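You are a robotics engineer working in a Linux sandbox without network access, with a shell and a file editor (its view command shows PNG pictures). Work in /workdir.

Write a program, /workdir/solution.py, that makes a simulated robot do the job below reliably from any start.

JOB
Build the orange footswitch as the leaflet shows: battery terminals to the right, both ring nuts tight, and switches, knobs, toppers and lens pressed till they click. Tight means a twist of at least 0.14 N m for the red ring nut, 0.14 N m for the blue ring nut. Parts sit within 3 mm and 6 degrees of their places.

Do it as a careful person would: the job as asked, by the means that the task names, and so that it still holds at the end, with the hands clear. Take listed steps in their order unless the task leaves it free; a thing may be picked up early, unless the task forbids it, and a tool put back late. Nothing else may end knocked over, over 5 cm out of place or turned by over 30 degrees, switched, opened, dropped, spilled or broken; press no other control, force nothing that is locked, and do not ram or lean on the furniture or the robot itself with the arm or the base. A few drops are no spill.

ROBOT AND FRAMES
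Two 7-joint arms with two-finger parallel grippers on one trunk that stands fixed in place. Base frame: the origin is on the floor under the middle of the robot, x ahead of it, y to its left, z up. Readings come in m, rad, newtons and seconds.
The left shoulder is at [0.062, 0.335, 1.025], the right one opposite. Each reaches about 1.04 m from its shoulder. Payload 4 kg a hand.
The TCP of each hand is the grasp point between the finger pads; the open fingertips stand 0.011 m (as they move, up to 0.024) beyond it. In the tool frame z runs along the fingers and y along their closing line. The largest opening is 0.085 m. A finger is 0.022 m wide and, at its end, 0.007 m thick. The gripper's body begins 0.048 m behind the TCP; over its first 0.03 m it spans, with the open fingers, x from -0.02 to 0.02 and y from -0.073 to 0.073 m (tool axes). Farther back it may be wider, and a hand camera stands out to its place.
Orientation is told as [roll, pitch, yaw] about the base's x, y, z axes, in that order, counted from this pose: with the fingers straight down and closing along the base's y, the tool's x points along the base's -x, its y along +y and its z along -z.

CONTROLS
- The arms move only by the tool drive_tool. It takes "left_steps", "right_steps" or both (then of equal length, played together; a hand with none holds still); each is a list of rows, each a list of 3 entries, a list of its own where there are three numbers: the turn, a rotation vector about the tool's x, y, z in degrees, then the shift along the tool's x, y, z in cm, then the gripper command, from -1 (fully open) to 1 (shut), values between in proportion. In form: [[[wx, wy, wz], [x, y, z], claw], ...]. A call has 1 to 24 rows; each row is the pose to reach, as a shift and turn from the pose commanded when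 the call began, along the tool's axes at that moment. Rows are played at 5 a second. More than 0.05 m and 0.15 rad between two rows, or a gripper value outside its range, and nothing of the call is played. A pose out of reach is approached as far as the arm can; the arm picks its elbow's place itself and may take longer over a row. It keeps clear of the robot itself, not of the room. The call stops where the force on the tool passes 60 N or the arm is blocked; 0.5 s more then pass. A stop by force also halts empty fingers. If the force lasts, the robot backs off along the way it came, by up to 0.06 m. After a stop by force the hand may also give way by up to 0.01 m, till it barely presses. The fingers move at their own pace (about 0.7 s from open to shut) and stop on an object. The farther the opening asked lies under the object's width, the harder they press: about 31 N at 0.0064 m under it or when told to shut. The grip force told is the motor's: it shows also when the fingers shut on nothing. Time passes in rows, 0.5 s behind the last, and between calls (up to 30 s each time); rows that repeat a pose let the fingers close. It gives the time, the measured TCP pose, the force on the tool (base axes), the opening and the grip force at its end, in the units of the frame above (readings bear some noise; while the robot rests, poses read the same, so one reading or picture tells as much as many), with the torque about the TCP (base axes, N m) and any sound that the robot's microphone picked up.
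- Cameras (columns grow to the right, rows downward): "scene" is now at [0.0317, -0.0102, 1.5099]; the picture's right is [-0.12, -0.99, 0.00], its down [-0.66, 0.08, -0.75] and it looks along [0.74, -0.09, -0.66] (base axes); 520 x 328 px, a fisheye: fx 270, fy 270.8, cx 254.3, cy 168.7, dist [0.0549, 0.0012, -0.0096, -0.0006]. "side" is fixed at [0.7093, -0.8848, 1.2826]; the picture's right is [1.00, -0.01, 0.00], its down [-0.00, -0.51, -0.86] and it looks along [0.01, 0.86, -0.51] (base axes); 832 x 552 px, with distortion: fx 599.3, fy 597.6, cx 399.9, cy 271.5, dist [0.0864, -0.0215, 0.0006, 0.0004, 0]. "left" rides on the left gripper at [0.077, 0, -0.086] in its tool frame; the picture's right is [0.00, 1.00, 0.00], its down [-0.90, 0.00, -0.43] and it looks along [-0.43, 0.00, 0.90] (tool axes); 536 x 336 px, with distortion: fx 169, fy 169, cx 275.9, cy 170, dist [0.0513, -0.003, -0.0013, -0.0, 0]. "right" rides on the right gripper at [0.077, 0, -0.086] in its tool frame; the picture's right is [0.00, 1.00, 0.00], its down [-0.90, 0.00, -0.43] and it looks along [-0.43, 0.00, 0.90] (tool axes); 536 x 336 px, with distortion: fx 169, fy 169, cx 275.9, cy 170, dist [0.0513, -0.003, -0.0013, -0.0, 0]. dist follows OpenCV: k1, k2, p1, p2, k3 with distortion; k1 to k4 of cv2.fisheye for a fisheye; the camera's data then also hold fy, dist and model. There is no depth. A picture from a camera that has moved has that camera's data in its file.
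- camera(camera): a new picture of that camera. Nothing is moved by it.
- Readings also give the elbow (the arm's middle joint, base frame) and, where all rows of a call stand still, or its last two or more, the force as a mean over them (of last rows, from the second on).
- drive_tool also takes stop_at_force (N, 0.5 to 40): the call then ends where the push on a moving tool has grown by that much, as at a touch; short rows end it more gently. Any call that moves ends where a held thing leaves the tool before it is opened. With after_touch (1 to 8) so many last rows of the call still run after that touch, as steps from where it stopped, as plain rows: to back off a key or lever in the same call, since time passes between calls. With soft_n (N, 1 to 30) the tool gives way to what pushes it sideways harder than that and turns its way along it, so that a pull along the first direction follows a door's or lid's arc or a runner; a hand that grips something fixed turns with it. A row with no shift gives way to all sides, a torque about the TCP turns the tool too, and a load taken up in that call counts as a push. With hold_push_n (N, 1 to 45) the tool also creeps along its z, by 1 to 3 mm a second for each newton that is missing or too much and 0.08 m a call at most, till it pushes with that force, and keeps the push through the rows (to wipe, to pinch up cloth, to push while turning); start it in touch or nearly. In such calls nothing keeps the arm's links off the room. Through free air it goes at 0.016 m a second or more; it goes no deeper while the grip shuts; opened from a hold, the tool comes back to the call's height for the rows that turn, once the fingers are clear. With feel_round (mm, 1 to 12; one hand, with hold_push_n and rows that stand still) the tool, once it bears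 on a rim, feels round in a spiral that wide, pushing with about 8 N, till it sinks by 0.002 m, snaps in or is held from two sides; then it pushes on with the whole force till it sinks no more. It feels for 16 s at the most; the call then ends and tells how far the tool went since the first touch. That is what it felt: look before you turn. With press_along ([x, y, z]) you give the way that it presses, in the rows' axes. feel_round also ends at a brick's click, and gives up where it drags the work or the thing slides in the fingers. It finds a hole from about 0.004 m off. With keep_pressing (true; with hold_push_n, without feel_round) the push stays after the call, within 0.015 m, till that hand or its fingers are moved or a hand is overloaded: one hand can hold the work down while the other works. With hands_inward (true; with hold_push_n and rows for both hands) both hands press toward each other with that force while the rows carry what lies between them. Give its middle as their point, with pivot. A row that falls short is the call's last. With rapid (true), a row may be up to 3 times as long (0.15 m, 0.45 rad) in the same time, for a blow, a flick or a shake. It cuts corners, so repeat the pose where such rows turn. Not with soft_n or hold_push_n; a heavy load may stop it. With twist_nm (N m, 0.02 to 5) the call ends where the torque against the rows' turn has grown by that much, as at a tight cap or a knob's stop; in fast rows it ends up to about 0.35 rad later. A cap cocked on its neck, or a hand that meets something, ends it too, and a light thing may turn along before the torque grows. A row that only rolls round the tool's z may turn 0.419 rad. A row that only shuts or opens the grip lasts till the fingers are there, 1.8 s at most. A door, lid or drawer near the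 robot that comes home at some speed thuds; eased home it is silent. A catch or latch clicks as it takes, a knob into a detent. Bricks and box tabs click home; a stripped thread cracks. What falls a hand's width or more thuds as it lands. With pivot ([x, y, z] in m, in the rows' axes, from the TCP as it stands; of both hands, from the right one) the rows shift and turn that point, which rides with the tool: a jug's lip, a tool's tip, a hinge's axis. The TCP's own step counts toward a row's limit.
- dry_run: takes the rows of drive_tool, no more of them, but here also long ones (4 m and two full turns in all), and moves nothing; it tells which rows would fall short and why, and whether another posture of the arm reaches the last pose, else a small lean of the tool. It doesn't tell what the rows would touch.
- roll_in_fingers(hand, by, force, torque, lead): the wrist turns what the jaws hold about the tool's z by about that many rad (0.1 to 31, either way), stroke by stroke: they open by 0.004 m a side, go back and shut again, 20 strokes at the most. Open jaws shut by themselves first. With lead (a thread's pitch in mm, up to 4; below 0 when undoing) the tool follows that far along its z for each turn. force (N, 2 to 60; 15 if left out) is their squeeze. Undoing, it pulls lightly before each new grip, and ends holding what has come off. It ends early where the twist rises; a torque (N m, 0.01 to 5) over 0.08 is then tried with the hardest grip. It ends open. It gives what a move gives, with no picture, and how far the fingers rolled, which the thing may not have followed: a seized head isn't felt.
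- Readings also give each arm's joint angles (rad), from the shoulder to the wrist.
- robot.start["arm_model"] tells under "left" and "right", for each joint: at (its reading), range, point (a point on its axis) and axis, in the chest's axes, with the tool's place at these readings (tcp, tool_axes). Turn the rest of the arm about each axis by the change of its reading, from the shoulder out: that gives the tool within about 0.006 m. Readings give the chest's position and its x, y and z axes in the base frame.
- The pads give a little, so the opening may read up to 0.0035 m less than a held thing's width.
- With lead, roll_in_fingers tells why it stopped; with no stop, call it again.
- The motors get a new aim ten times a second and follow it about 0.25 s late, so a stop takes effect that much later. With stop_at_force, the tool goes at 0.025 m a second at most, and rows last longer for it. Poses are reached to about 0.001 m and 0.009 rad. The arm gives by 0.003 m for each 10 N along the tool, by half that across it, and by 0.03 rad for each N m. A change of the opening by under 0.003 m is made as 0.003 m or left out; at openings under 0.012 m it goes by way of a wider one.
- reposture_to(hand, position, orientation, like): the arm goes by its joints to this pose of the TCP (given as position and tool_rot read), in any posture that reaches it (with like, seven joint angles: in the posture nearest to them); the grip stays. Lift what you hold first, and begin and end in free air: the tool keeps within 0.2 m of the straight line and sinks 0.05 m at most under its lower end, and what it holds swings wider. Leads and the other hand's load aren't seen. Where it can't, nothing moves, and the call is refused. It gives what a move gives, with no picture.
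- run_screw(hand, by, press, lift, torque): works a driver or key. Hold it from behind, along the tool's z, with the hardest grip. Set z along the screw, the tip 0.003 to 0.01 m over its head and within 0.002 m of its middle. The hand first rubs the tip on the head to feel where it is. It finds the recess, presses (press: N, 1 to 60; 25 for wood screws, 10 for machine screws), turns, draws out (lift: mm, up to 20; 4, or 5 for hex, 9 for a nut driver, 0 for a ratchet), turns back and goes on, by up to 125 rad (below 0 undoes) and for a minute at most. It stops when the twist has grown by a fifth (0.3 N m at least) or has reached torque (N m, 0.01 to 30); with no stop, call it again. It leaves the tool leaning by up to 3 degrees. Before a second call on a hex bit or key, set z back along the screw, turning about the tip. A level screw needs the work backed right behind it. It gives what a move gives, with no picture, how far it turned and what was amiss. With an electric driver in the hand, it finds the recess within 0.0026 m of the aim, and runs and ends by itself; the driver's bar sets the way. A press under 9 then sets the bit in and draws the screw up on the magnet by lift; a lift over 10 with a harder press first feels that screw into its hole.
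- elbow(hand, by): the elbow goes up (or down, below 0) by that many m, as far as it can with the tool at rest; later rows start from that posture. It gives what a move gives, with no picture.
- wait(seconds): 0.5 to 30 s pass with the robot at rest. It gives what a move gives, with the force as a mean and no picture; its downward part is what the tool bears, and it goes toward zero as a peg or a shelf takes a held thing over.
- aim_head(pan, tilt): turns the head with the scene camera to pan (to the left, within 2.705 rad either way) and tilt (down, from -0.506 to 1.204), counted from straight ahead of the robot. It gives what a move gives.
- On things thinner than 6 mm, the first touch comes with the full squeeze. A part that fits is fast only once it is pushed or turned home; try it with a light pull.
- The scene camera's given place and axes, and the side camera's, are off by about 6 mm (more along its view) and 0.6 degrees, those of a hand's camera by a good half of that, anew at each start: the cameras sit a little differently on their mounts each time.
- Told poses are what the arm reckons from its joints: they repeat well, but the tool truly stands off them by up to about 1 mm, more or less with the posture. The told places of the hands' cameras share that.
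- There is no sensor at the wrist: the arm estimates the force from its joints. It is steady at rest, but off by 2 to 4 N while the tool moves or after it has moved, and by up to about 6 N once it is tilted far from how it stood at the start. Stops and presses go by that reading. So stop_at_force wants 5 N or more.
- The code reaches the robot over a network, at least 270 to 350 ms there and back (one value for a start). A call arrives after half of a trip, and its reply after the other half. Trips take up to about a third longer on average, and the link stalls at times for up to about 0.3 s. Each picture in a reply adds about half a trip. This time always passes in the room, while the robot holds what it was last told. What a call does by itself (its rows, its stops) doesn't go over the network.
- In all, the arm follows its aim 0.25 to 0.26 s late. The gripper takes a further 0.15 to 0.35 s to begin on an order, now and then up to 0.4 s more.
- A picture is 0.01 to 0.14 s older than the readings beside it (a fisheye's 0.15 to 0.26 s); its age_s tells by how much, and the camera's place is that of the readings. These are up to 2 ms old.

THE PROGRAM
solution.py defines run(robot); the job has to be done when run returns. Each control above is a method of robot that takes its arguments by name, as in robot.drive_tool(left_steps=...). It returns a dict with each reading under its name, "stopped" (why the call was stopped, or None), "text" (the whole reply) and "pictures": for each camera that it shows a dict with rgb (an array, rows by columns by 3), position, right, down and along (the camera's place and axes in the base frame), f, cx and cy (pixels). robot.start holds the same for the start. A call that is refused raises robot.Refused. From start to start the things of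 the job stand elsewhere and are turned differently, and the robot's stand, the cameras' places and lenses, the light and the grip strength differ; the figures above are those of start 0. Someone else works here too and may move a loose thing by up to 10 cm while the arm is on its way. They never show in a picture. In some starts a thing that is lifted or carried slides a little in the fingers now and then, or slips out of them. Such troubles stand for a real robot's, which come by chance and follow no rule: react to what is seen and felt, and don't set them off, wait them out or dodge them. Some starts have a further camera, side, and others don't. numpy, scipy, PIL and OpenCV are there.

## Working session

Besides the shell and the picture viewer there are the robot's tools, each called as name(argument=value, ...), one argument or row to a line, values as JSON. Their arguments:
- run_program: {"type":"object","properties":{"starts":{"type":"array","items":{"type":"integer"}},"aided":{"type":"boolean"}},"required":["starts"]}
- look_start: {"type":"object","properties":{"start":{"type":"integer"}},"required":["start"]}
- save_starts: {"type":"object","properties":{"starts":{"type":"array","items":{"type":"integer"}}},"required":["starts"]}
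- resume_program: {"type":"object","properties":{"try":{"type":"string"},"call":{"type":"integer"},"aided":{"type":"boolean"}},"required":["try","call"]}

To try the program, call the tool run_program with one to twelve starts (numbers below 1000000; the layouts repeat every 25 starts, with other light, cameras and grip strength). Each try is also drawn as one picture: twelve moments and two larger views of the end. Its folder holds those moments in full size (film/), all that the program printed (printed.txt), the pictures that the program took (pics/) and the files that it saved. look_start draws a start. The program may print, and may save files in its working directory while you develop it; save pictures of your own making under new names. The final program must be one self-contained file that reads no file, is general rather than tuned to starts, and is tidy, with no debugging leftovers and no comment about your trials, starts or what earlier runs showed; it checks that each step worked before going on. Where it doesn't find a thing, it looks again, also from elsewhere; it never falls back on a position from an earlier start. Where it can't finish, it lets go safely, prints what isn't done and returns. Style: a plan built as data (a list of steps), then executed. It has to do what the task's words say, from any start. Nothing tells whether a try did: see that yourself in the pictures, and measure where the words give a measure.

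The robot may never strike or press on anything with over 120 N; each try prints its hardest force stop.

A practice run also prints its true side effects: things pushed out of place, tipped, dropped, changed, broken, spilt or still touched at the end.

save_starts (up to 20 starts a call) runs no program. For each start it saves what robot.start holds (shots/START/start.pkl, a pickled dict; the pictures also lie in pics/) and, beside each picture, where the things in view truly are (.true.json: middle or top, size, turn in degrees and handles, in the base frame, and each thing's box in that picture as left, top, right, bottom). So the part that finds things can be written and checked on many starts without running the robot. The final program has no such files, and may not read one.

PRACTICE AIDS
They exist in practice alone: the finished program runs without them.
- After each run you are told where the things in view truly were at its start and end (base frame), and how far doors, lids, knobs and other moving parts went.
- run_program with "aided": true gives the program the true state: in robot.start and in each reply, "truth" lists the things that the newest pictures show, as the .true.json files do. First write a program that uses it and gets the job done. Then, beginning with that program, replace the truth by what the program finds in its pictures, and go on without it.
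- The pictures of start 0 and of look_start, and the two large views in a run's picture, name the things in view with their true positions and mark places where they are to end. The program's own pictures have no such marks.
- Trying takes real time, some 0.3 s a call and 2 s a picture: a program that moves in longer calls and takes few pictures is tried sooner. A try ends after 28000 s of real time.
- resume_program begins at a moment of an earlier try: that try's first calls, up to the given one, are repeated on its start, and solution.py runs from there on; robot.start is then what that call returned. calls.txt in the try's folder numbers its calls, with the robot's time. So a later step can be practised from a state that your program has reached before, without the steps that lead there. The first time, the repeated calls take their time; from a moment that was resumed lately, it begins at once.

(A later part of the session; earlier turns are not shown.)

```bash
cd /workdir/dev; cat src/25_scene.py
```

```text
# ------------------------------------------------------------------ where things are

AREA = np.array([[0.42, -0.76], [1.02, 0.76]])
FOUND = 0.6


class Relief:
    """Heights over the table, in cells of a millimetre."""

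    def __init__(self, cells):
        self.cells = cells

    def index(self, X):
        return (X[..., :2] - AREA[0]) / MM

    def at(self, X):
        i = np.clip(np.round(self.index(X)), 0, np.array(self.cells.shape) - 1).astype(int)
        return self.cells[i[..., 0], i[..., 1]]

    def under(self, X):
        """Heights of the cells that the hull of these points covers."""
        low = np.maximum(self.index(X).min(0).astype(int), 0)
        part = self.cells[low[0]:low[0] + 220, low[1]:low[1] + 220]
        covered = part[fill(np.zeros(part.shape, np.uint8), (self.index(X) - low)[:, ::-1], 1) > 0]
        return covered if covered.size else self.at(X)

    def plus(self, bodies):
        cells = self.cells.copy()
        for X in bodies:
            low = np.maximum(self.index(X).min(0).astype(int) - 1, 0)
            high = np.maximum(self.index(X).max(0).astype(int) + 2, 0)
            part = cells[low[0]:high[0], low[1]:high[1]]
            if part.size:
                np.maximum(part, fill(np.zeros_like(part), (self.index(X) - low)[:, ::-1], X[:, 2].max()), out=part)
        return Relief(cells)

    def rest(self, kind, P):
        """The pose that a shape sinks into from P."""
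        for _ in range(2):
            X = apply(P, kind.skin)
            arm, gap = X - P[:3, 3], self.at(X) - X[:, 2]
            near = gap > gap.max() - 0.02
            sink = linprog([1, 0, 0], -np.c_[np.ones(len(X)), arm[:, 1], -arm[:, 0]][near], -gap[near],
                           bounds=[(None, None), (-0.25, 0.25), (-0.25, 0.25)]).x
            P = nudged(P, [0, 0, sink[0], sink[1], sink[2], 0])
        return P

    def widened(self, by):
        return Relief(cv2.dilate(self.cells, disc(by)))


class Thing:
    """A part of the footswitch. `views` are the pictures that show it where it lies now, and `trace` is
    where it last was, for when its pose isn't known."""

    def __init__(self, name, kind):
        self.name, self.kind = name, kind
        self.pose, self.views, self.trace, self.mounted = None, [], None, False

    def bodies(self):
        return [apply(self.pose, piece.corners) for piece in self.kind.pieces]

    def forget(self):
        if self.pose is not None:
            self.trace = self.pose[:3, 3]
        self.pose, self.views, self.mounted = None, [], False


def find_plate(view):
    """The plate's pose from its red and its blue socket, or None."""
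    spots = []
    for colour in BUSHINGS:
        _, _, stats, middles = cv2.connectedComponentsWithStats(((view.map(colour) > 0.5) & view.free).astype(np.uint8))
        spots.append(view.on_level(middles[1:][stats[1:, 4] > 60], BENCH_HEIGHT + 0.016))
    poses = [pose([*(red + blue)[:2] / 2, BENCH_HEIGHT], turn(heading(blue - red) * EZ))
             for red, blue in itertools.product(*spots) if abs(np.linalg.norm(blue - red) - 0.136) < 0.015]
    scores = [score([Sight(view, PLATE, inv(view.eye) @ P, view.free)]) for P in poses]
    return poses[np.argmax(scores)] if max(scores, default=0) > FOUND else None


def calibrate(views, plate):
    """Fits a camera's place on its tool, and the plate's pose, to the finger pads and the sockets."""
    fingers = [pads(view.width) for view in views]

    def unknowns(x):
        return nudged(MOUNT, x[:6]), nudged(plate, np.r_[x[6:9], 0, 0, x[9]])

    def sights(x):
        mount, P = unknowns(x)
        return ([Sight(v, kind, inv(mount), v.framed, clear) for v, (kind, clear) in zip(views, fingers)]
                + [Sight(v, PLATE, inv(v.tool @ mount) @ P, v.free) for v in views])

    x, share = fit(sights, [4 * MM] * 3 + [0.01] * 5 + [3 * MM, 0.05], (12, 8, 5, 3, 2, 2))
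    return (*unknowns(x), share)


def slide(P, sights, reaches=(6, 4, 3, 2)):
    """Fits a pose to its sights by sliding and turning it on the level."""
    def moved(x):
        return nudged(P, [x[0], x[1], 0, 0, 0, x[2]])

    return moved(fit(lambda x: sights(moved(x)), [0.01, 0.01, 0.3], reaches)[0])


class Scene:
    """The bench: the plate in its jig, the parts, and the cloth that lies about.

    `mirages` lists the kinds and points where a find didn't stand a closer look.
    """

    def __init__(self, plate, things):
        self.plate, self.things, self.mirages = plate, things, []
        self.level = plate[2, 3]
        table = Relief(np.full(np.round((AREA[1] - AREA[0]) / MM).astype(int), self.level - TABLE_DROP, np.float32))
        self.ground = table.plus([apply(plate, corners) for corners in [BOARD] + FIXTURES])
        self.cloth = table

    def bodies(self, things):
        return [X for thing in things if thing.pose is not None for X in thing.bodies()]

    def support(self, thing):
        """What the thing may lie on."""
        return self.ground.plus(self.bodies(t for t in self.things if t.mounted and t is not thing))

    def obstacles(self, thing=None):
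        """All that is hard, except this thing."""
        return self.ground.plus(self.bodies(t for t in self.things if t is not thing))

    def clutter(self, floor=0.0):
        """All that a moving arm keeps well clear of, and a floor at this height."""
        return Relief(np.maximum(np.maximum(self.obstacles().cells, self.cloth.cells), np.float32(floor))).widened(12)

    def mosaic(self, colour, views, X):
        """The colour's mean likeness at the points X over the views."""
        total, weights = np.zeros(X.shape[:-1]), np.full(X.shape[:-1], 1e-3)
        for view in views:
            C = apply(inv(view.eye), X)
            uv = view.pixels(C)
            weight = view.at(view.free, uv) * (C[..., 2] > 0.03) * (0.2 / np.linalg.norm(C, axis=-1)) ** 2
            total += weight * view.at(view.map(colour), uv)
            weights += weight
        return total / weights

    def grid(self, step):
        x, y = (np.arange(low, high, step) for low, high in AREA.T)
        return np.stack(np.broadcast_arrays(x[:, None], y, 0.0), -1)

    def find_cloth(self, views):
        """Cloth reaches as high as every view shows its colour."""
        X = self.grid(4 * MM)
        heights = np.full(X.shape[:2], self.level - TABLE_DROP, np.float32)
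        solid = np.ones(heights.shape, bool)
        for z in self.level + np.arange(-0.008, 0.07, 0.012):
            solid &= self.mosaic("teal", views, X + z * EZ) > 0.6
            heights[solid] = z + 0.008
        heights = cv2.morphologyEx(cv2.medianBlur(heights, 3), cv2.MORPH_CLOSE, np.ones((5, 5)))
        self.cloth = Relief(cv2.resize(heights, self.ground.cells.shape[::-1], interpolation=cv2.INTER_NEAREST))

    def patches(self, kinds, views, support):
        """The middles of the patches on the bench that have the colour of these kinds and are not yet known."""
        step, X = 2 * MM, self.grid(2 * MM)
        X[..., 2] = support.at(X) + max(np.mean([k.middle + STAND_HEIGHT * bool(k.stand) for k in kinds]), 5 * MM)
        mask = self.mosaic(kinds[0].colour, views, X) > 0.28
        mask &= (X[..., 0] > 0.485) & (X[..., 0] < 0.97) & (self.cloth.at(X) < self.level)
        known = self.bodies(t for t in self.things if not t.mounted or t.kind.colour == kinds[0].colour)
        known += [apply(self.plate, p.corners) for p in PLATE.pieces if p.colour == kinds[0].colour]
        mask &= Relief(np.zeros_like(support.cells)).plus(known).widened(3).at(X) == 0
        gap = np.ones((7, 7) if kinds[0].radius > 0.025 and kinds[0].spins == 1 else (3, 3))
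        mask = cv2.morphologyEx(mask.astype(np.uint8), cv2.MORPH_CLOSE, gap)
        count, labels = cv2.connectedComponents(mask)
        sizes = [np.ptp(k.pieces[0].corners, axis=0) for k in kinds]
        least, most = 0.15 * min(s[0] * s[1] for s in sizes), 3 * max(s.max() for s in sizes)
        middles = []
        for n in np.flatnonzero(np.bincount(labels.ravel(), minlength=count) * step ** 2 > least)[1:]:
            middle, sides, _ = cv2.minAreaRect((X[labels == n][:, :2] / MM).astype(np.float32))
            if min(sides) > 4 and max(sides) * MM < most:
                middles.append(np.r_[middle, 0] * MM)
        return middles

    def unhidden(self, view, thing, at):
        """The pixels of the view that can tell of a thing at this point."""
        eye, masked = view.eye, []
        for other in self.things:
            if other is thing or other.pose is None or np.linalg.norm(other.pose[:3, 3] - at) > 0.1 + other.kind.radius:
                continue
            for X in other.bodies():
                in_front = np.linalg.norm(X - eye[:3, 3], axis=1).min() < np.linalg.norm(at - eye[:3, 3])
                if other.kind.colour == thing.kind.colour or in_front and X[:, 2].max() > at[2]:
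                    masked.append(X)
        masked += [apply(self.plate, p.corners) for p in PLATE.pieces if p.colour == thing.kind.colour]
        here, there = apply(inv(self.plate), [at, at + 0.03 * unit(eye[:3, 3] - at)])
        if here[2] < 0 and (np.clip(there, BOARD[0], BOARD[7]) == there)[:2].all():
            masked.append(apply(self.plate, np.clip(here + box(60, 60, 60), BOARD[0], BOARD[7])))
        return view.free & ~view.paint(masked, inv(eye), 1)

    def witness(self, thing, at, views, most=5):
        """A function that gives the sights of the thing in a pose, in the views that show this point best."""
        def distance(view):
            return np.linalg.norm(view.eye[:3, 3] - at)

        around = at + min(thing.kind.radius, 0.02) * np.array([[0, 0, 0], EX, -EX, EY, -EY])
        seeing = [v for v in views if v.at(v.free, v.project(around)).sum() >= 3 and distance(v) < 0.45]
        chosen = [(v, inv(v.eye), self.unhidden(v, thing, at)) for v in sorted(seeing, key=distance)[:most]]
        return lambda P: [Sight(view, thing.kind, back @ P, free) for view, back, free in chosen]

    def settle(self, kind, P, sights, support):
        """Fits a guessed pose, both as resting and freely; returns the better one with its score."""
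        reach = int(np.clip(kind.radius / 0.007, 5, 12))
        resting = slide(P, sights, (reach, 4, 3, 2))
        around = apply(resting, kind.corners)[:, None] + barrel((2 + 0.25 * kind.radius / MM, 0), sides=4)
        even = np.ptp(support.under(around.reshape(-1, 3))) < MM or bool(kind.stand)
        if not even:
            resting = slide(support.rest(kind, resting), sights, (reach, 4, 2))
        x, _ = fit(lambda x: sights(nudged(resting, x)), [0.006] * 3 + [0.2] * 3, (reach, 4, 3, 2))
        free = nudged(resting, x)
        return max([(score(sights(resting)), resting), (score(sights(free)) - (0.1 if even else 0.02), free)],
                   key=lambda option: option[0])

    def best_pose(self, thing, middle, views, support, again=True):
        """Tries the ways in which the thing can lie about a point; returns the best score and pose."""
        kind, middle = thing.kind, middle * [1, 1, 0]
        near = support.under(middle + barrel((2 * min(kind.radius, 0.03) / MM, 0), sides=8))
        levels = [z for z in np.unique(near) if np.mean(near == z) > 0.1]
        levels += [self.level + STAND_HEIGHT] * bool(kind.stand)
        sights = self.witness(thing, middle + (max(levels, default=self.level) + kind.middle) * EZ, views)
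        guesses = []
        for level, up in itertools.product(levels, kind.rests):
            R = turn(swing(up, EZ))
            for yaw in np.arange(0, 360 / (kind.spins if abs(up[2]) > 0.99 else 1), 15) * DEG:
                P = pose(middle + (level - kind.lowest(R)) * EZ, turn(yaw * EZ) @ R)
                guesses.append((score(sights(P)[:3]) - kind.steady * (up[2] < 0.8), P))
        tried, results = [], [(0.0, None)]
        for first, P in sorted(guesses, key=lambda guess: -guess[0]):
            if first < 0.25 or len(tried) == 5:
                break
            if all(kind.apart(P, Q) > 0.7 or abs(Q[2, 3] - P[2, 3]) > 9 * MM for Q in tried):
                tried.append(P)
                value, P = self.settle(kind, P, sights, support)
                results.append((value - kind.steady * (P[2, 2] < 0.8), P))
        best = max(results, key=lambda result: result[0])
        if again and best[0] > 0.4 and np.linalg.norm(best[1][:2, 3] - middle[:2]) > 3 * MM:
            best = max(best, self.best_pose(thing, best[1][:3, 3], views, support, False), key=lambda result: result[0])
        return best

    def search(self, views):
        """Looks in the views for all things whose place isn't known: in all together, then in each by itself."""
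        support = self.support(None)
        for colour in ("orange", "green", "red", "blue", "yellow", "dark", "white"):
            tried = []
            for group in [views] + [[view] for view in views[::-1]] * (len(views) > 1):
                lost = [t for t in self.things if t.pose is None and t.kind.colour == colour]
                if lost:
                    middles = [m for m in self.patches([t.kind for t in lost], group, support)
                               if all(np.linalg.norm(m - old) > 8 * MM for old in tried)]
                    tried += middles
                    self.assign(lost, middles, views, support)

    def assign(self, lost, middles, views, support):
        """Lets things of one colour compete for its patches."""
        results = {kind: [self.best_pose(t, m, views, support) for m in middles]
                   for kind, t in {t.kind: t for t in lost}.items()}
        scores = np.array([[value for value, _ in results[t.kind]] for t in lost]).reshape(len(lost), -1)
        if DEBUG > 1 and middles: print(np.round(np.array(middles)[:, :2], 3).tolist(), [t.name for t in lost], scores.round(2).tolist())  #DBG
        for row, col in zip(*linear_sum_assignment(np.maximum(scores, FOUND), maximize=True)):
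            thing, P = lost[row], results[lost[row].kind][col][1]
            taken = [t.pose[:3, 3] for t in lost if t.pose is not None]
            taken += [point for kind, point in self.mirages if kind is thing.kind]
            if scores[row, col] > FOUND and all(np.linalg.norm(point - P[:3, 3]) > 0.012 for point in taken):
                thing.pose, thing.views = P, list(views)
                self.note_stand(thing)

    def note_stand(self, thing):
        foot = thing.pose[2, 3] - thing.kind.middle
        if abs(foot - self.ground.at(thing.pose[:3, 3]) - STAND_HEIGHT) < 3 * MM:
            place = pose(thing.pose[:3, 3], self.plate[:3, :3])
            self.ground = self.ground.plus([apply(place, corners) for corners in thing.kind.stand])
DEBUG = False  #DBG
```

```bash
cd /workdir/dev; cat src/30_arm.py src/40_planner.py src/50_plan.py
```

```text
# ------------------------------------------------------------------ the arms

FINGERS_DOWN = np.diag([-1.0, 1.0, -1.0])
UPPER_ARM, FOREARM, WRIST_TO_TCP = 0.4208, 0.3144, 0.3095
WORK_REACH, TRAVEL_REACH = 0.728, 0.733
# The room to the left of the plate: how far off the wall is, and the nearest corner of the shelf on it.
WALL, SHELF = 0.74, np.array([0.22, 0.51, 1.33])
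# The push that makes a part click (N).
PUSH = 37
# The ring nuts: their thread's pitch and length, and the twist they get (N m), safely over the 0.14 asked for.
PITCH, THREAD, TWIST = 1 * MM, 6.5 * MM, 0.25


def tool_axes(yaw):
    """Axes of a tool with its fingers down; at a yaw of zero its camera is on the robot's side."""
    return turn(yaw * EZ) @ FINGERS_DOWN


def approach(T):
    """The way out for open fingers: upward, but along the pads."""
    return unit(EZ - T[2, 1] * T[:3, 1])


def between(start, goal, step, turns=0):
    """Tool poses on the straight way from start to goal, with so many full turns added to its roll."""
    lean, shift = swing(start[:3, 2], goal[:3, 2]), goal[:3, 3] - start[:3, 3]
    roll = heading((turn(lean) @ start[:3, :3]).T @ goal[:3, 0]) + 2 * np.pi * turns
    count = int(np.ceil(max(np.linalg.norm(shift) / step, np.hypot(np.linalg.norm(lean), roll) / 0.14, 1)))
    return [pose(start[:3, 3] + f * shift, turn(f * lean) @ start[:3, :3] @ turn(f * roll * EZ))
            for f in np.arange(1, count + 1) / count]


class Setback(Exception):
    """Something didn't go as planned; the step may be tried again."""


class Link:
    """The robot, its latest readings, and whether the last telling sound was that of a part clicking home."""

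    def __init__(self, robot):
        self.robot, self.readings, self.clicked = robot, dict(robot.start), False

    def call(self, control, **arguments):
        try:
            reply = getattr(self.robot, control)(**arguments)
        except self.robot.Refused as refusal:
            raise Setback(f"a call was refused: {refusal}") from refusal
        self.readings.update(reply)
        for sound in re.findall("click|snap|pop", " ".join(re.findall("heard:.*", reply["text"]))):
            self.clicked = sound != "pop"
        return reply


class Load:
    """A thing in the fingers: its pose in the tool frame, its width when it sits square between the pads,
    and the tool's pose where it was taken."""

    def __init__(self, thing, held, width, origin):
        self.thing, self.held, self.width, self.origin = thing, held, width, origin


class Arm:
    """One arm. Its poses are those that its camera's data imply, which the readings miss by `bias`.

    `aim` is the pose last commanded, and `plate` is where this arm sees the plate.
    """

    def __init__(self, link, hand):
        self.link, self.hand, self.side = link, hand, 1 if hand == "left" else -1
        self.camera, self.plate = Camera(), pose([0.7, 0, BENCH_HEIGHT])
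        self.shoulder = np.array(link.readings["chest position"]) + [0.060, 0.330 * self.side, 0]
        self.bias = np.zeros(3)
        self.aim, self.opening, self.load, self.parked = self.tool, self.width, None, False

    def read(self, name):
        return self.link.readings[f"{self.hand}_{name}"]

    @property
    def tool(self):
        R = Rotation.from_euler("xyz", self.read("tool_rot")).as_matrix() @ FINGERS_DOWN
        return pose(self.read("position") + self.bias, R)

    @property
    def width(self):
        return float(self.read("width"))

    @property
    def roll(self):
        """The last joint's angle, growing with the tool's yaw."""
        return -self.side * self.read("joint angles")[6]

    def posture(self, T):
        """For tool poses T and a raised elbow: the elbow, the wrist, and the last joint's angle."""
        wrist = T[..., :3, 3] - WRIST_TO_TCP * T[..., :3, 2]
        far = np.linalg.norm(wrist - self.shoulder, axis=-1, keepdims=True)
        out = (wrist - self.shoulder) / far
        cos = np.clip((UPPER_ARM ** 2 + far ** 2 - FOREARM ** 2) / (2 * UPPER_ARM * far), -1, 1)
        elbow = self.shoulder + UPPER_ARM * (cos * out + np.sqrt(1 - cos ** 2) * unit(EZ - out * out[..., 2:]))
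        forearm = wrist - elbow
        return elbow, wrist, np.arctan2((forearm * T[..., :3, 1]).sum(-1), (forearm * T[..., :3, 0]).sum(-1))

    def reaches(self, T, reach=WORK_REACH):
        """Whether the arm can work at these poses, clear of its limits, the room and the other arm."""
        elbow, wrist, roll = self.posture(T)
        far, forearm, z = np.linalg.norm(wrist - self.shoulder, axis=-1), unit(wrist - elbow), T[..., :3, 2]
        straight = (forearm * z).sum(-1)
        folded = (unit(np.cross(np.cross(elbow - self.shoulder, forearm), forearm)) * z).sum(-1)
        to_shelf = np.linalg.norm(np.maximum((elbow - SHELF - self.plate[1, 3] * EY) * [1, -1, -1], 0), axis=-1)
        aside = wrist[..., 1] - self.plate[1, 3]
        return ((far < reach) & (far > 0.42) & (straight < 0.92) & (straight > -0.3) & (folded > -0.1)
                & (abs(roll) < 2.65) & (to_shelf > 0.13) & (aside < WALL - 0.13) & (self.side * aside > -0.2))

    def within_reach(self, T, reach=TRAVEL_REACH):
        """T, drawn toward the shoulder as far as needed."""
        span = T[:3, 3] - WRIST_TO_TCP * T[:3, 2] - self.shoulder
        level = np.hypot(*span[:2])
        excess = level - np.sqrt(max(reach ** 2 - span[2] ** 2, 0.04))
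        return shifted(T, -max(excess, 0) / level * span * [1, 1, 0])

    def route(self, start, goal, step):
        """Poses from the present posture to the goal, rolling the way round that the last joint allows."""
        path = between(start, goal, step)
        joint = np.unwrap(self.posture(np.array([start] + path))[2])
        end = joint[-1] + 2 * np.pi * np.round((self.roll - joint[0]) / (2 * np.pi))
        if abs(end) < np.pi or abs(joint[-1] - joint[0]) < 0.3:
            return path
        return between(start, goal, step, np.sign(end))

    def play(self, path, opening=None, late=0, **options):
        """Plays the poses as rows, with a new opening `late` rows on. Returns why the arm stopped early, or None."""
        for first in range(0, len(path), 22):
            rows, back = [], inv(self.aim)
            for n, T in enumerate(path[first:first + 22], first):
                if opening is not None and n >= late:
                    self.opening = opening
                step, claw = back @ T, float(np.clip(1 - 2 * self.opening / 0.0853, -1, 1))
                rows.append([(turn_of(step[:3, :3]) / DEG).tolist(), (100 * step[:3, 3]).tolist(), claw])
            reply = self.link.call("drive_tool", **{f"{self.hand}_steps": rows}, **options)
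            stopped = reply["stopped"] or "".join(re.findall("out of reach.*", reply["text"]))
            self.aim = self.on_line(self.aim, T) if "row's line" in stopped else self.tool if stopped else T
            if self.load and (self.width < self.load.width - 4 * MM or "left the tool" in stopped):
                raise Setback(f"the {self.load.thing.name} slipped in the fingers")
            if stopped:
                return stopped
        return None

    def on_line(self, start, goal):
        """The pose on the straight way from start to goal that the tool has got to."""
        way = unit(goal[:3, 3] - start[:3, 3])
        return shifted(start, way * (way @ (self.tool - start)[:3, 3]))

    def move(self, path, opening=None, settle=0, late=0):
        """Moves through free air, and learns from where the tool ends how it follows its aim."""
        before, path = self.aim, [self.within_reach(T) for T in path]
        stopped = self.play(path + [path[-1]] * settle, opening, late)
        if stopped:
            raise Setback(f"the {self.hand} arm was stopped: {stopped}")
        miss = np.r_[self.tool[:3, 3] - self.aim[:3, 3], turn_of(self.tool[:3, :3] @ self.aim[:3, :3].T)]
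        turned = np.linalg.norm(turn_of(before[:3, :3] @ self.aim[:3, :3].T)) > 2 * DEG
        trust = [0.4 if np.linalg.norm(miss[:3]) < 1.5 * MM else 0.9] * 3
        trust += [0.9 if np.linalg.norm(miss[3:]) > 0.014 else 0.3 * turned] * 3
        self.aim = nudged(self.aim, miss * trust)

    def go(self, goal, opening=None, settle=0, step=0.045):
        self.move(self.route(self.aim, goal, step), opening, settle)

    def rise(self, distance):
        """Goes up slowly, along the pads, and gives up if something holds the hand back."""
        goal = self.within_reach(shifted(self.aim, distance * approach(self.aim)))
        if self.play(between(self.aim, goal, 5 * MM), stop_at_force=20):
            raise Setback(f"the {self.hand} hand is held back")

    def touch(self, goal, force, beyond=0.0, step=2.5 * MM):
        """Moves to the goal, and `beyond` under it, till it pushes with this force. Ends without a push,
        and returns how far the tool stays over the goal."""
        stopped = self.play(between(self.aim, shifted(goal, -beyond * EZ), step), stop_at_force=force)
        if not stopped and self.tool[2, 3] - self.aim[2, 3] > 2 * MM:
            self.play([shifted(self.aim, (self.tool[2, 3] - self.aim[2, 3] - MM) * EZ)] * 2)
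        return self.tool[2, 3] - goal[2, 3]

    def push(self):
        self.touch(self.aim, PUSH, 0.016, 1.5 * MM)

    def feel_round(self, force):
        """Pushes down while feeling round for a way in."""
        self.play([self.aim] * 8, hold_push_n=force, feel_round=3, press_along=(-self.aim[2, :3]).tolist())

    def turn_nut(self, by):
        """Rolls a nut along its thread, till it is tight at most. Returns whether the twist got that high."""
        reply = self.link.call("roll_in_fingers", hand=self.hand, by=by, force=15, torque=TWIST,
                               lead=float(np.sign(by)) * PITCH / MM)
        self.aim = self.tool
        return "torque asked for" in (reply["stopped"] or "")

    def grip(self, opening):
        self.play([self.aim], opening)
        return self.width

    def raise_elbow(self):
        """Brings the elbow back up where it has wandered sideways."""
        if np.linalg.norm(self.posture(self.tool)[0] - self.read("elbow")) > 0.05:
            goal = self.aim
            self.link.call("elbow", hand=self.hand, by=0.2)
            self.aim = self.tool
            self.go(goal)

    def look(self):
        view = View(self.link.call("camera", camera=self.hand)["pictures"][self.hand], self.camera, self.width)
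        miss = view.tool[:3, 3] - self.tool[:3, 3]
        self.bias = self.bias + 0.7 * miss
        self.aim = shifted(self.aim, 0.7 * miss)
        return view

    def camera_over(self, point, yaw, height):
        """The tool pose that has the camera this high over the point."""
        R = tool_axes(yaw)
        return self.within_reach(pose(point + height * EZ - R @ MOUNT[:3, 3], R), WORK_REACH)



# ------------------------------------------------------------------ how to take things

# Points on the palm, the camera and the wrist. They lie too far apart to meet a thin obstacle unless it is widened.
BULK = np.vstack([skin(body, 18 * MM) for body in (
    finger_bodies(0)[-1], box((58, 98), 30, (-116, -78)), barrel((84, -95), (96, -190), sides=8))])


@functools.lru_cache(None)
def gripper_points(*openings):
    """Points on the whole gripper, with the fingers at these openings (mm)."""
    points = []
    for opening in openings:
        tip, link, knuckle = finger_bodies(opening * MM)[:3]
        near = np.vstack([skin(tip, 3.5 * MM), skin(link, 6 * MM)])
        points.append(near[near[:, 2] > tip_depth(opening * MM) - 0.022])
    points = np.vstack(points + [skin(knuckle, 9 * MM)])
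    return np.vstack([points, points * [1, -1, 1], BULK])


def overlap(T, points, relief):
    """How far each tool pose has to rise for these points of the tool to clear the relief."""
    rises = [np.zeros(0)]
    for first in range(0, len(T), 2000):
        part = T[first:first + 2000]
        X = points @ part[:, :3, :3].transpose(0, 2, 1) + part[:, None, :3, 3]
        rises.append((relief.at(X) - X[..., 2]).max(1))
    return np.concatenate(rises)


class Handling:
    """The grips for a kind of thing: tool poses in its frame, with the widths that the fingers meet.

    `across` lists the axes to close along and the widths there. With the thing upright, the
    fingertips stay `low` over its foot. It may be let go `slack` over its seat, and `drop` over
    the board when it is stood up.
    """

    def __init__(self, kind, across, low, tilts=(0, 7, 14, 22, 32), slack=1.5, drop=0):
        self.kind, self.slack, self.drop, grips = kind, slack * MM, drop * MM, []
        for axis, width in across:
            for y in (axis, -axis)[:1 if kind.spins > 1 else 2]:
                ups = [up for up in np.vstack([np.eye(3), -np.eye(3)]) if abs(up @ y) < 0.5 and self.lies_on(up)]
                for up, tilt in itertools.product(ups, np.union1d(tilts, np.negative(tilts)) * DEG):
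                    room = self.depth(up) - (low if up[2] > 0.5 else 2.5) * MM - 0.011 * abs(np.sin(tilt))
                    z = turn(tilt * y) @ -up
                    grips.append(self.grip(y, z, z * room / np.cos(tilt), width))
                for (a, b), lean in itertools.product(itertools.combinations(ups, 2), (24, 30, 37, 53, 60, 66)):
                    if abs(a @ b) < 0.5:
                        z = -(a * np.cos(lean * DEG) + b * np.sin(lean * DEG))
                        tip = sum(-up * (self.depth(up) - 1.5 * MM + self.drop * (up[2] > 0.5)
                                         - 0.011 * abs(np.cross(y, z) @ up)) for up in (a, b))
                        grips.append(self.grip(y, z, tip, width))
        self.tools, self.widths = (np.array(column) for column in zip(*grips))

    def lies_on(self, up):
        return any(abs(up[2] - rest[2]) < 0.3 and (self.kind.spins > 1 or up @ rest > 0.9) for rest in self.kind.rests)

    def depth(self, up):
        return -(self.kind.corners @ up).min()

    @staticmethod
    def grip(y, z, tip, width):
        return pose(tip - tip_depth(width * MM) * z, np.c_[np.cross(y, z), y, z]), width


# A pick, and the tool's pose at the seat if the thing can go there in this grip.
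Move = collections.namedtuple("Move", "arm width pick place")
# The costs of one more move, and of mounting a thing straight from an uncertain pose.
MOVE_COST, DOUBT = 10, 30
# How much wider than a thing the fingers may open (mm), and how far they may be skewed against its sides (degrees).
SPARES, SKEWS = (12, 8, 5), (0, -7, 7, -14, 14, -20, 20, -26, 26)


class Planner:
    """Finds the cheapest chain of picks and placings that brings a step's part to its seat.

    Tool poses that resemble the `shunned` ones cost more. `stops` are the poses in which the part can be
    put down on the way, and `onward` tells what the rest of the chain costs from each.
    """

    def __init__(self, scene, arms, step, shunned):
        self.scene, self.arms, self.step, self.shunned = scene, arms, step, shunned
        self.handling, self.kind, self.here = step.handling, step.thing.kind, step.thing.pose
        self.hard = scene.obstacles(step.thing)
        self.near, self.broad = self.hard.widened(3), self.hard.widened(10)
        self.stops, self.onward = None, None

    def costs(self, poses, rise, strain, headroom=0.05, skews=(0,), grips=None):
        """For each pose, arm and grip: the cost of having the tool there, and the tool's pose.

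        The tool may stand `rise` higher than the grip asks. `strain` is the cost of leaning it,
        and the arm must be able to go `headroom` up from there.
        """
        tools, widths = grips or (self.handling.tools, self.handling.widths)
        spins = np.array([spun(2 * np.pi * k / self.kind.spins) for k in range(self.kind.spins)])
        leans = np.array([pose(R=turn(skew * DEG * EX)) for skew in skews])
        tips = np.array([pose(EZ * (tip_depth(w * MM) - 0.008)) for w in widths])[:, None]
        variants = spins[None, :, None] @ (tools[:, None] @ tips @ leans @ np.linalg.inv(tips))[:, None]
        T = (poses[:, None, None, None] @ variants).reshape(len(poses), len(tools), -1, 4, 4)
        tilt = np.degrees(np.arccos(np.clip(-T[..., 2, 2], -1, 1)))
        cost = strain * tilt ** 2 + 0.03 * np.tile(np.square(skews), len(spins)) + 20 * T[..., 2, 1] ** 2
        for bad in self.shunned:
            cost += 15 * ((np.linalg.norm(T[..., :3, :3] - bad[:3, :3], axis=(-2, -1)) < 0.5)
                          & (np.linalg.norm(T[..., :3, 3] - bad[:3, 3], axis=-1) < 0.04))
        sound = (tilt < 70) & (T[..., 2, 0] > -0.57) & (abs(T[..., 2, 1]) < 0.55)
        reached = np.zeros((len(self.arms),) + sound.shape, bool)
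        for mask, arm in zip(reached, self.arms):
            raised = T[sound] + pose(headroom * EZ) - np.eye(4)
            mask[sound] = arm.reaches(T[sound]) & arm.reaches(raised, TRAVEL_REACH - MM)
        for width in np.unique(widths):
            chosen = reached.any(0) & (widths == width)[:, None]
            snug, wide = (gripper_points(width, width + spare) for spare in (SPARES[-1], SPARES[0]))
            need = np.maximum(overlap(T[chosen], snug, self.hard), overlap(T[chosen], BULK, self.broad))
            need = np.maximum(need + 0.5 * MM, 0)
            close, cloth = ((overlap(T[chosen], wide, r) + 0.5 * MM - need) / MM for r in (self.near, self.scene.cloth))
            cost[chosen] += np.where(need > rise, np.inf, need / MM) + np.clip(close, 0, 6) + 0.4 * np.clip(cloth, 0, 40)
            T[chosen, 2, 3] += need
        turns = np.array([0.3 * abs(arm.posture(T)[2] - arm.roll) for arm in self.arms])
        cost = np.where(reached, cost + turns * (len(poses) == 1), np.inf)
        best = T[np.arange(len(poses))[:, None], np.arange(len(tools)), cost.argmin(-1)]
        return cost.min(-1).transpose(1, 0, 2), best.transpose(1, 0, 2, 3, 4)

    def on_board(self, P, margin):
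        """Whether there is only bare board under the thing in this pose, and so many mm around it."""
        around = apply(P, self.kind.corners)[:, None] + barrel((2 * margin, 0), sides=8)
        return abs(self.hard.under(around.reshape(-1, 3)) - self.scene.level).max() < MM

    def find_stops(self, goal):
        """Poses in which the thing can be put down on free parts of the board."""
        kind, scene = self.kind, self.scene
        spots = apply(scene.plate, [[x * MM, y * MM, 0] for x in range(-360, 361, 40) for y in (-118, -98, -75, 75)])
        detours = sum(np.linalg.norm(spots - P[:3, 3], axis=1) for P in (self.here, goal)) + abs(spots[:, 0] - 0.6)
        ups = [up for up in kind.rests if up[2] > 0.9 or abs(up[2]) < 0.3 and self.here[2, 2] < 0.7]
        axes = [scene.plate[:3, :3] @ turn(yaw * DEG * EZ) @ turn(swing(up, EZ))
                for up in ups for yaw in np.arange(0, 360 / (kind.spins if up[2] > 0.9 else 1), 22.5)]
        stops, used = [], []
        for spot in spots[np.argsort(detours)]:
            if len(used) < 10 and all(np.linalg.norm(spot - other) > 0.05 for other in used):
                poses = [pose(spot - kind.lowest(R) * EZ, R) for R in axes]
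                fitting = [P for P in poses if self.on_board(P, 15)]
                stops += fitting
                used += [spot] * bool(fitting)
        return np.array(stops).reshape(-1, 4, 4)

    def by_stops(self, goal, end):
        """For each arm and grip: the cost of going on to the seat by way of one or more stops."""
        self.stops = self.find_stops(goal)
        if not len(self.stops):
            return np.inf
        cost, _ = self.costs(self.stops, self.handling.drop + 1.5 * MM, 0.0015)
        way = 8 * sum(np.linalg.norm((self.stops - P)[:, :3, 3], axis=1) for P in (self.here, goal))
        via = np.inf
        for _ in range(3):
            self.onward = (cost + np.minimum(end, via)).min((1, 2)) + way + MOVE_COST
            via = (cost + self.onward[:, None, None]).min(0)
        return via

    def first_move(self, straight=True):
        """The first move of the cheapest chain, which leads `straight` to the seat only if that is allowed."""
        kind, here, goal = self.kind, self.here, self.step.seat(self.scene.plate)
        rise = max(0.3 * np.ptp(apply(here, kind.pieces[0].corners)[:, 2]), STAND_HEIGHT if kind.stand else 3 * MM)
        start, picks = (a[0] for a in self.costs(here[None], rise, 0.0015))
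        end, places = (a[0] for a in self.costs(goal[None], self.handling.slack, 0.02, self.step.entry + 0.025))
        certain = here[2, 2] > 0.995 and self.on_board(here, 1)
        total = start + end + DOUBT * (not certain) + 1000 * (not straight)
        if not kind.stand and total.min() > min(start.min(), 5) + MOVE_COST:
            start, skewed = (a[0] for a in self.costs(here[None], rise, 0.0015, skews=SKEWS))
            roundabout = start + self.by_stops(goal, end)
            if roundabout.min() < total.min():
                total, picks, places = roundabout, skewed, np.full(total.shape, None)
        if not np.isfinite(total.min()):
            raise Setback(f"no way to move the {self.step.thing.name} was found")
        a, g = np.unravel_index(total.argmin(), total.shape)
        if DEBUG: print("plan cost", round(start[a, g], 1), round(total[a, g], 1), certain)  #DBG
        return Move(self.arms[a], self.handling.widths[g], picks[a, g], places[a, g])

    def stop_for(self, arm):
        """Where best to put down the thing as it is held: its pose there, and the tool's."""
        grips = inv(arm.load.held)[None], np.array([round(arm.width / MM)])
        cost, tools = (a[:, self.arms.index(arm), 0]
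                       for a in self.costs(self.stops, self.handling.drop + 5 * MM, 0.0015, grips=grips))
        n = (cost + self.onward).argmin()
        if not np.isfinite(cost[n]):
            raise Setback(f"no place to put the {self.step.thing.name} down was found")
        return self.stops[n], tools[n]


# ------------------------------------------------------------------ the plan

class Step:
    """A step of the leaflet: the `action` ("lay", "press" or "screw") that mounts a part.

    `place` is where the part's foot ends, in mm in the plate's frame, and `entry` how much higher it
    first meets its seat.
    """

    def __init__(self, action, name, handling, place, entry):
        self.action, self.thing, self.handling = action, Thing(name, handling.kind), handling
        self.place, self.entry = np.array(place) * MM, entry * MM

    def seat(self, plate):
        return plate @ pose(self.place + self.thing.kind.middle * EZ)


def make_plan():
    battery = Handling(BATTERY, [(EY, 26), (EX, 49), (EZ, 17)], 4, slack=7)
    switches = {colour: Handling(switch(colour), [(EY, 20)], 7) for colour in BUSHINGS}
    card = Handling(CARD, [(EY, 44)], -5)
    cover = Handling(COVER, [(EY, 57)], 12, (0, 7, 14, 22, 32, 42, 52))
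    washer = Handling(WASHER, [(EY, 27)], -6.5, (0, 7, 14), slack=9)
    nuts = {colour: Handling(nut(colour), [(EY, 24)], 1.5) for colour in BUSHINGS}
    knob = Handling(KNOB, [(EY, 19)], 4)
    toppers = {colour: Handling(topper(colour), [(EY, 22)], 3) for colour in BUSHINGS}
    lens = Handling(LENS, [(EY, 12)], 2.5, drop=5)
    return [
        Step("lay", "battery", battery, (0, 0, 3.5), 10),
        *[Step("press", f"{c} switch", switches[c], (*at, 16.5), 6) for c, at in BUSHINGS.items()],
        Step("lay", "card", card, (0, 0, 24), 8),
        Step("lay", "cover", cover, (0, 0, 3.5), 64),
        *[Step("lay", "washer", washer, (*at, 43), 24) for at in BUSHINGS.values()],
        *[Step("screw", f"{c} ring nut", nuts[c], (*at, 52), 15) for c, at in BUSHINGS.items()],
        *[Step("press", "knob", knob, (*at, 44), 13) for at in SHAFTS],
        *[Step("press", f"{c} topper", toppers[c], (*at, 58), 9) for c, at in BUSHINGS.items()],
        Step("press", "lens", lens, (*LED, 43), 9),
    ]
```

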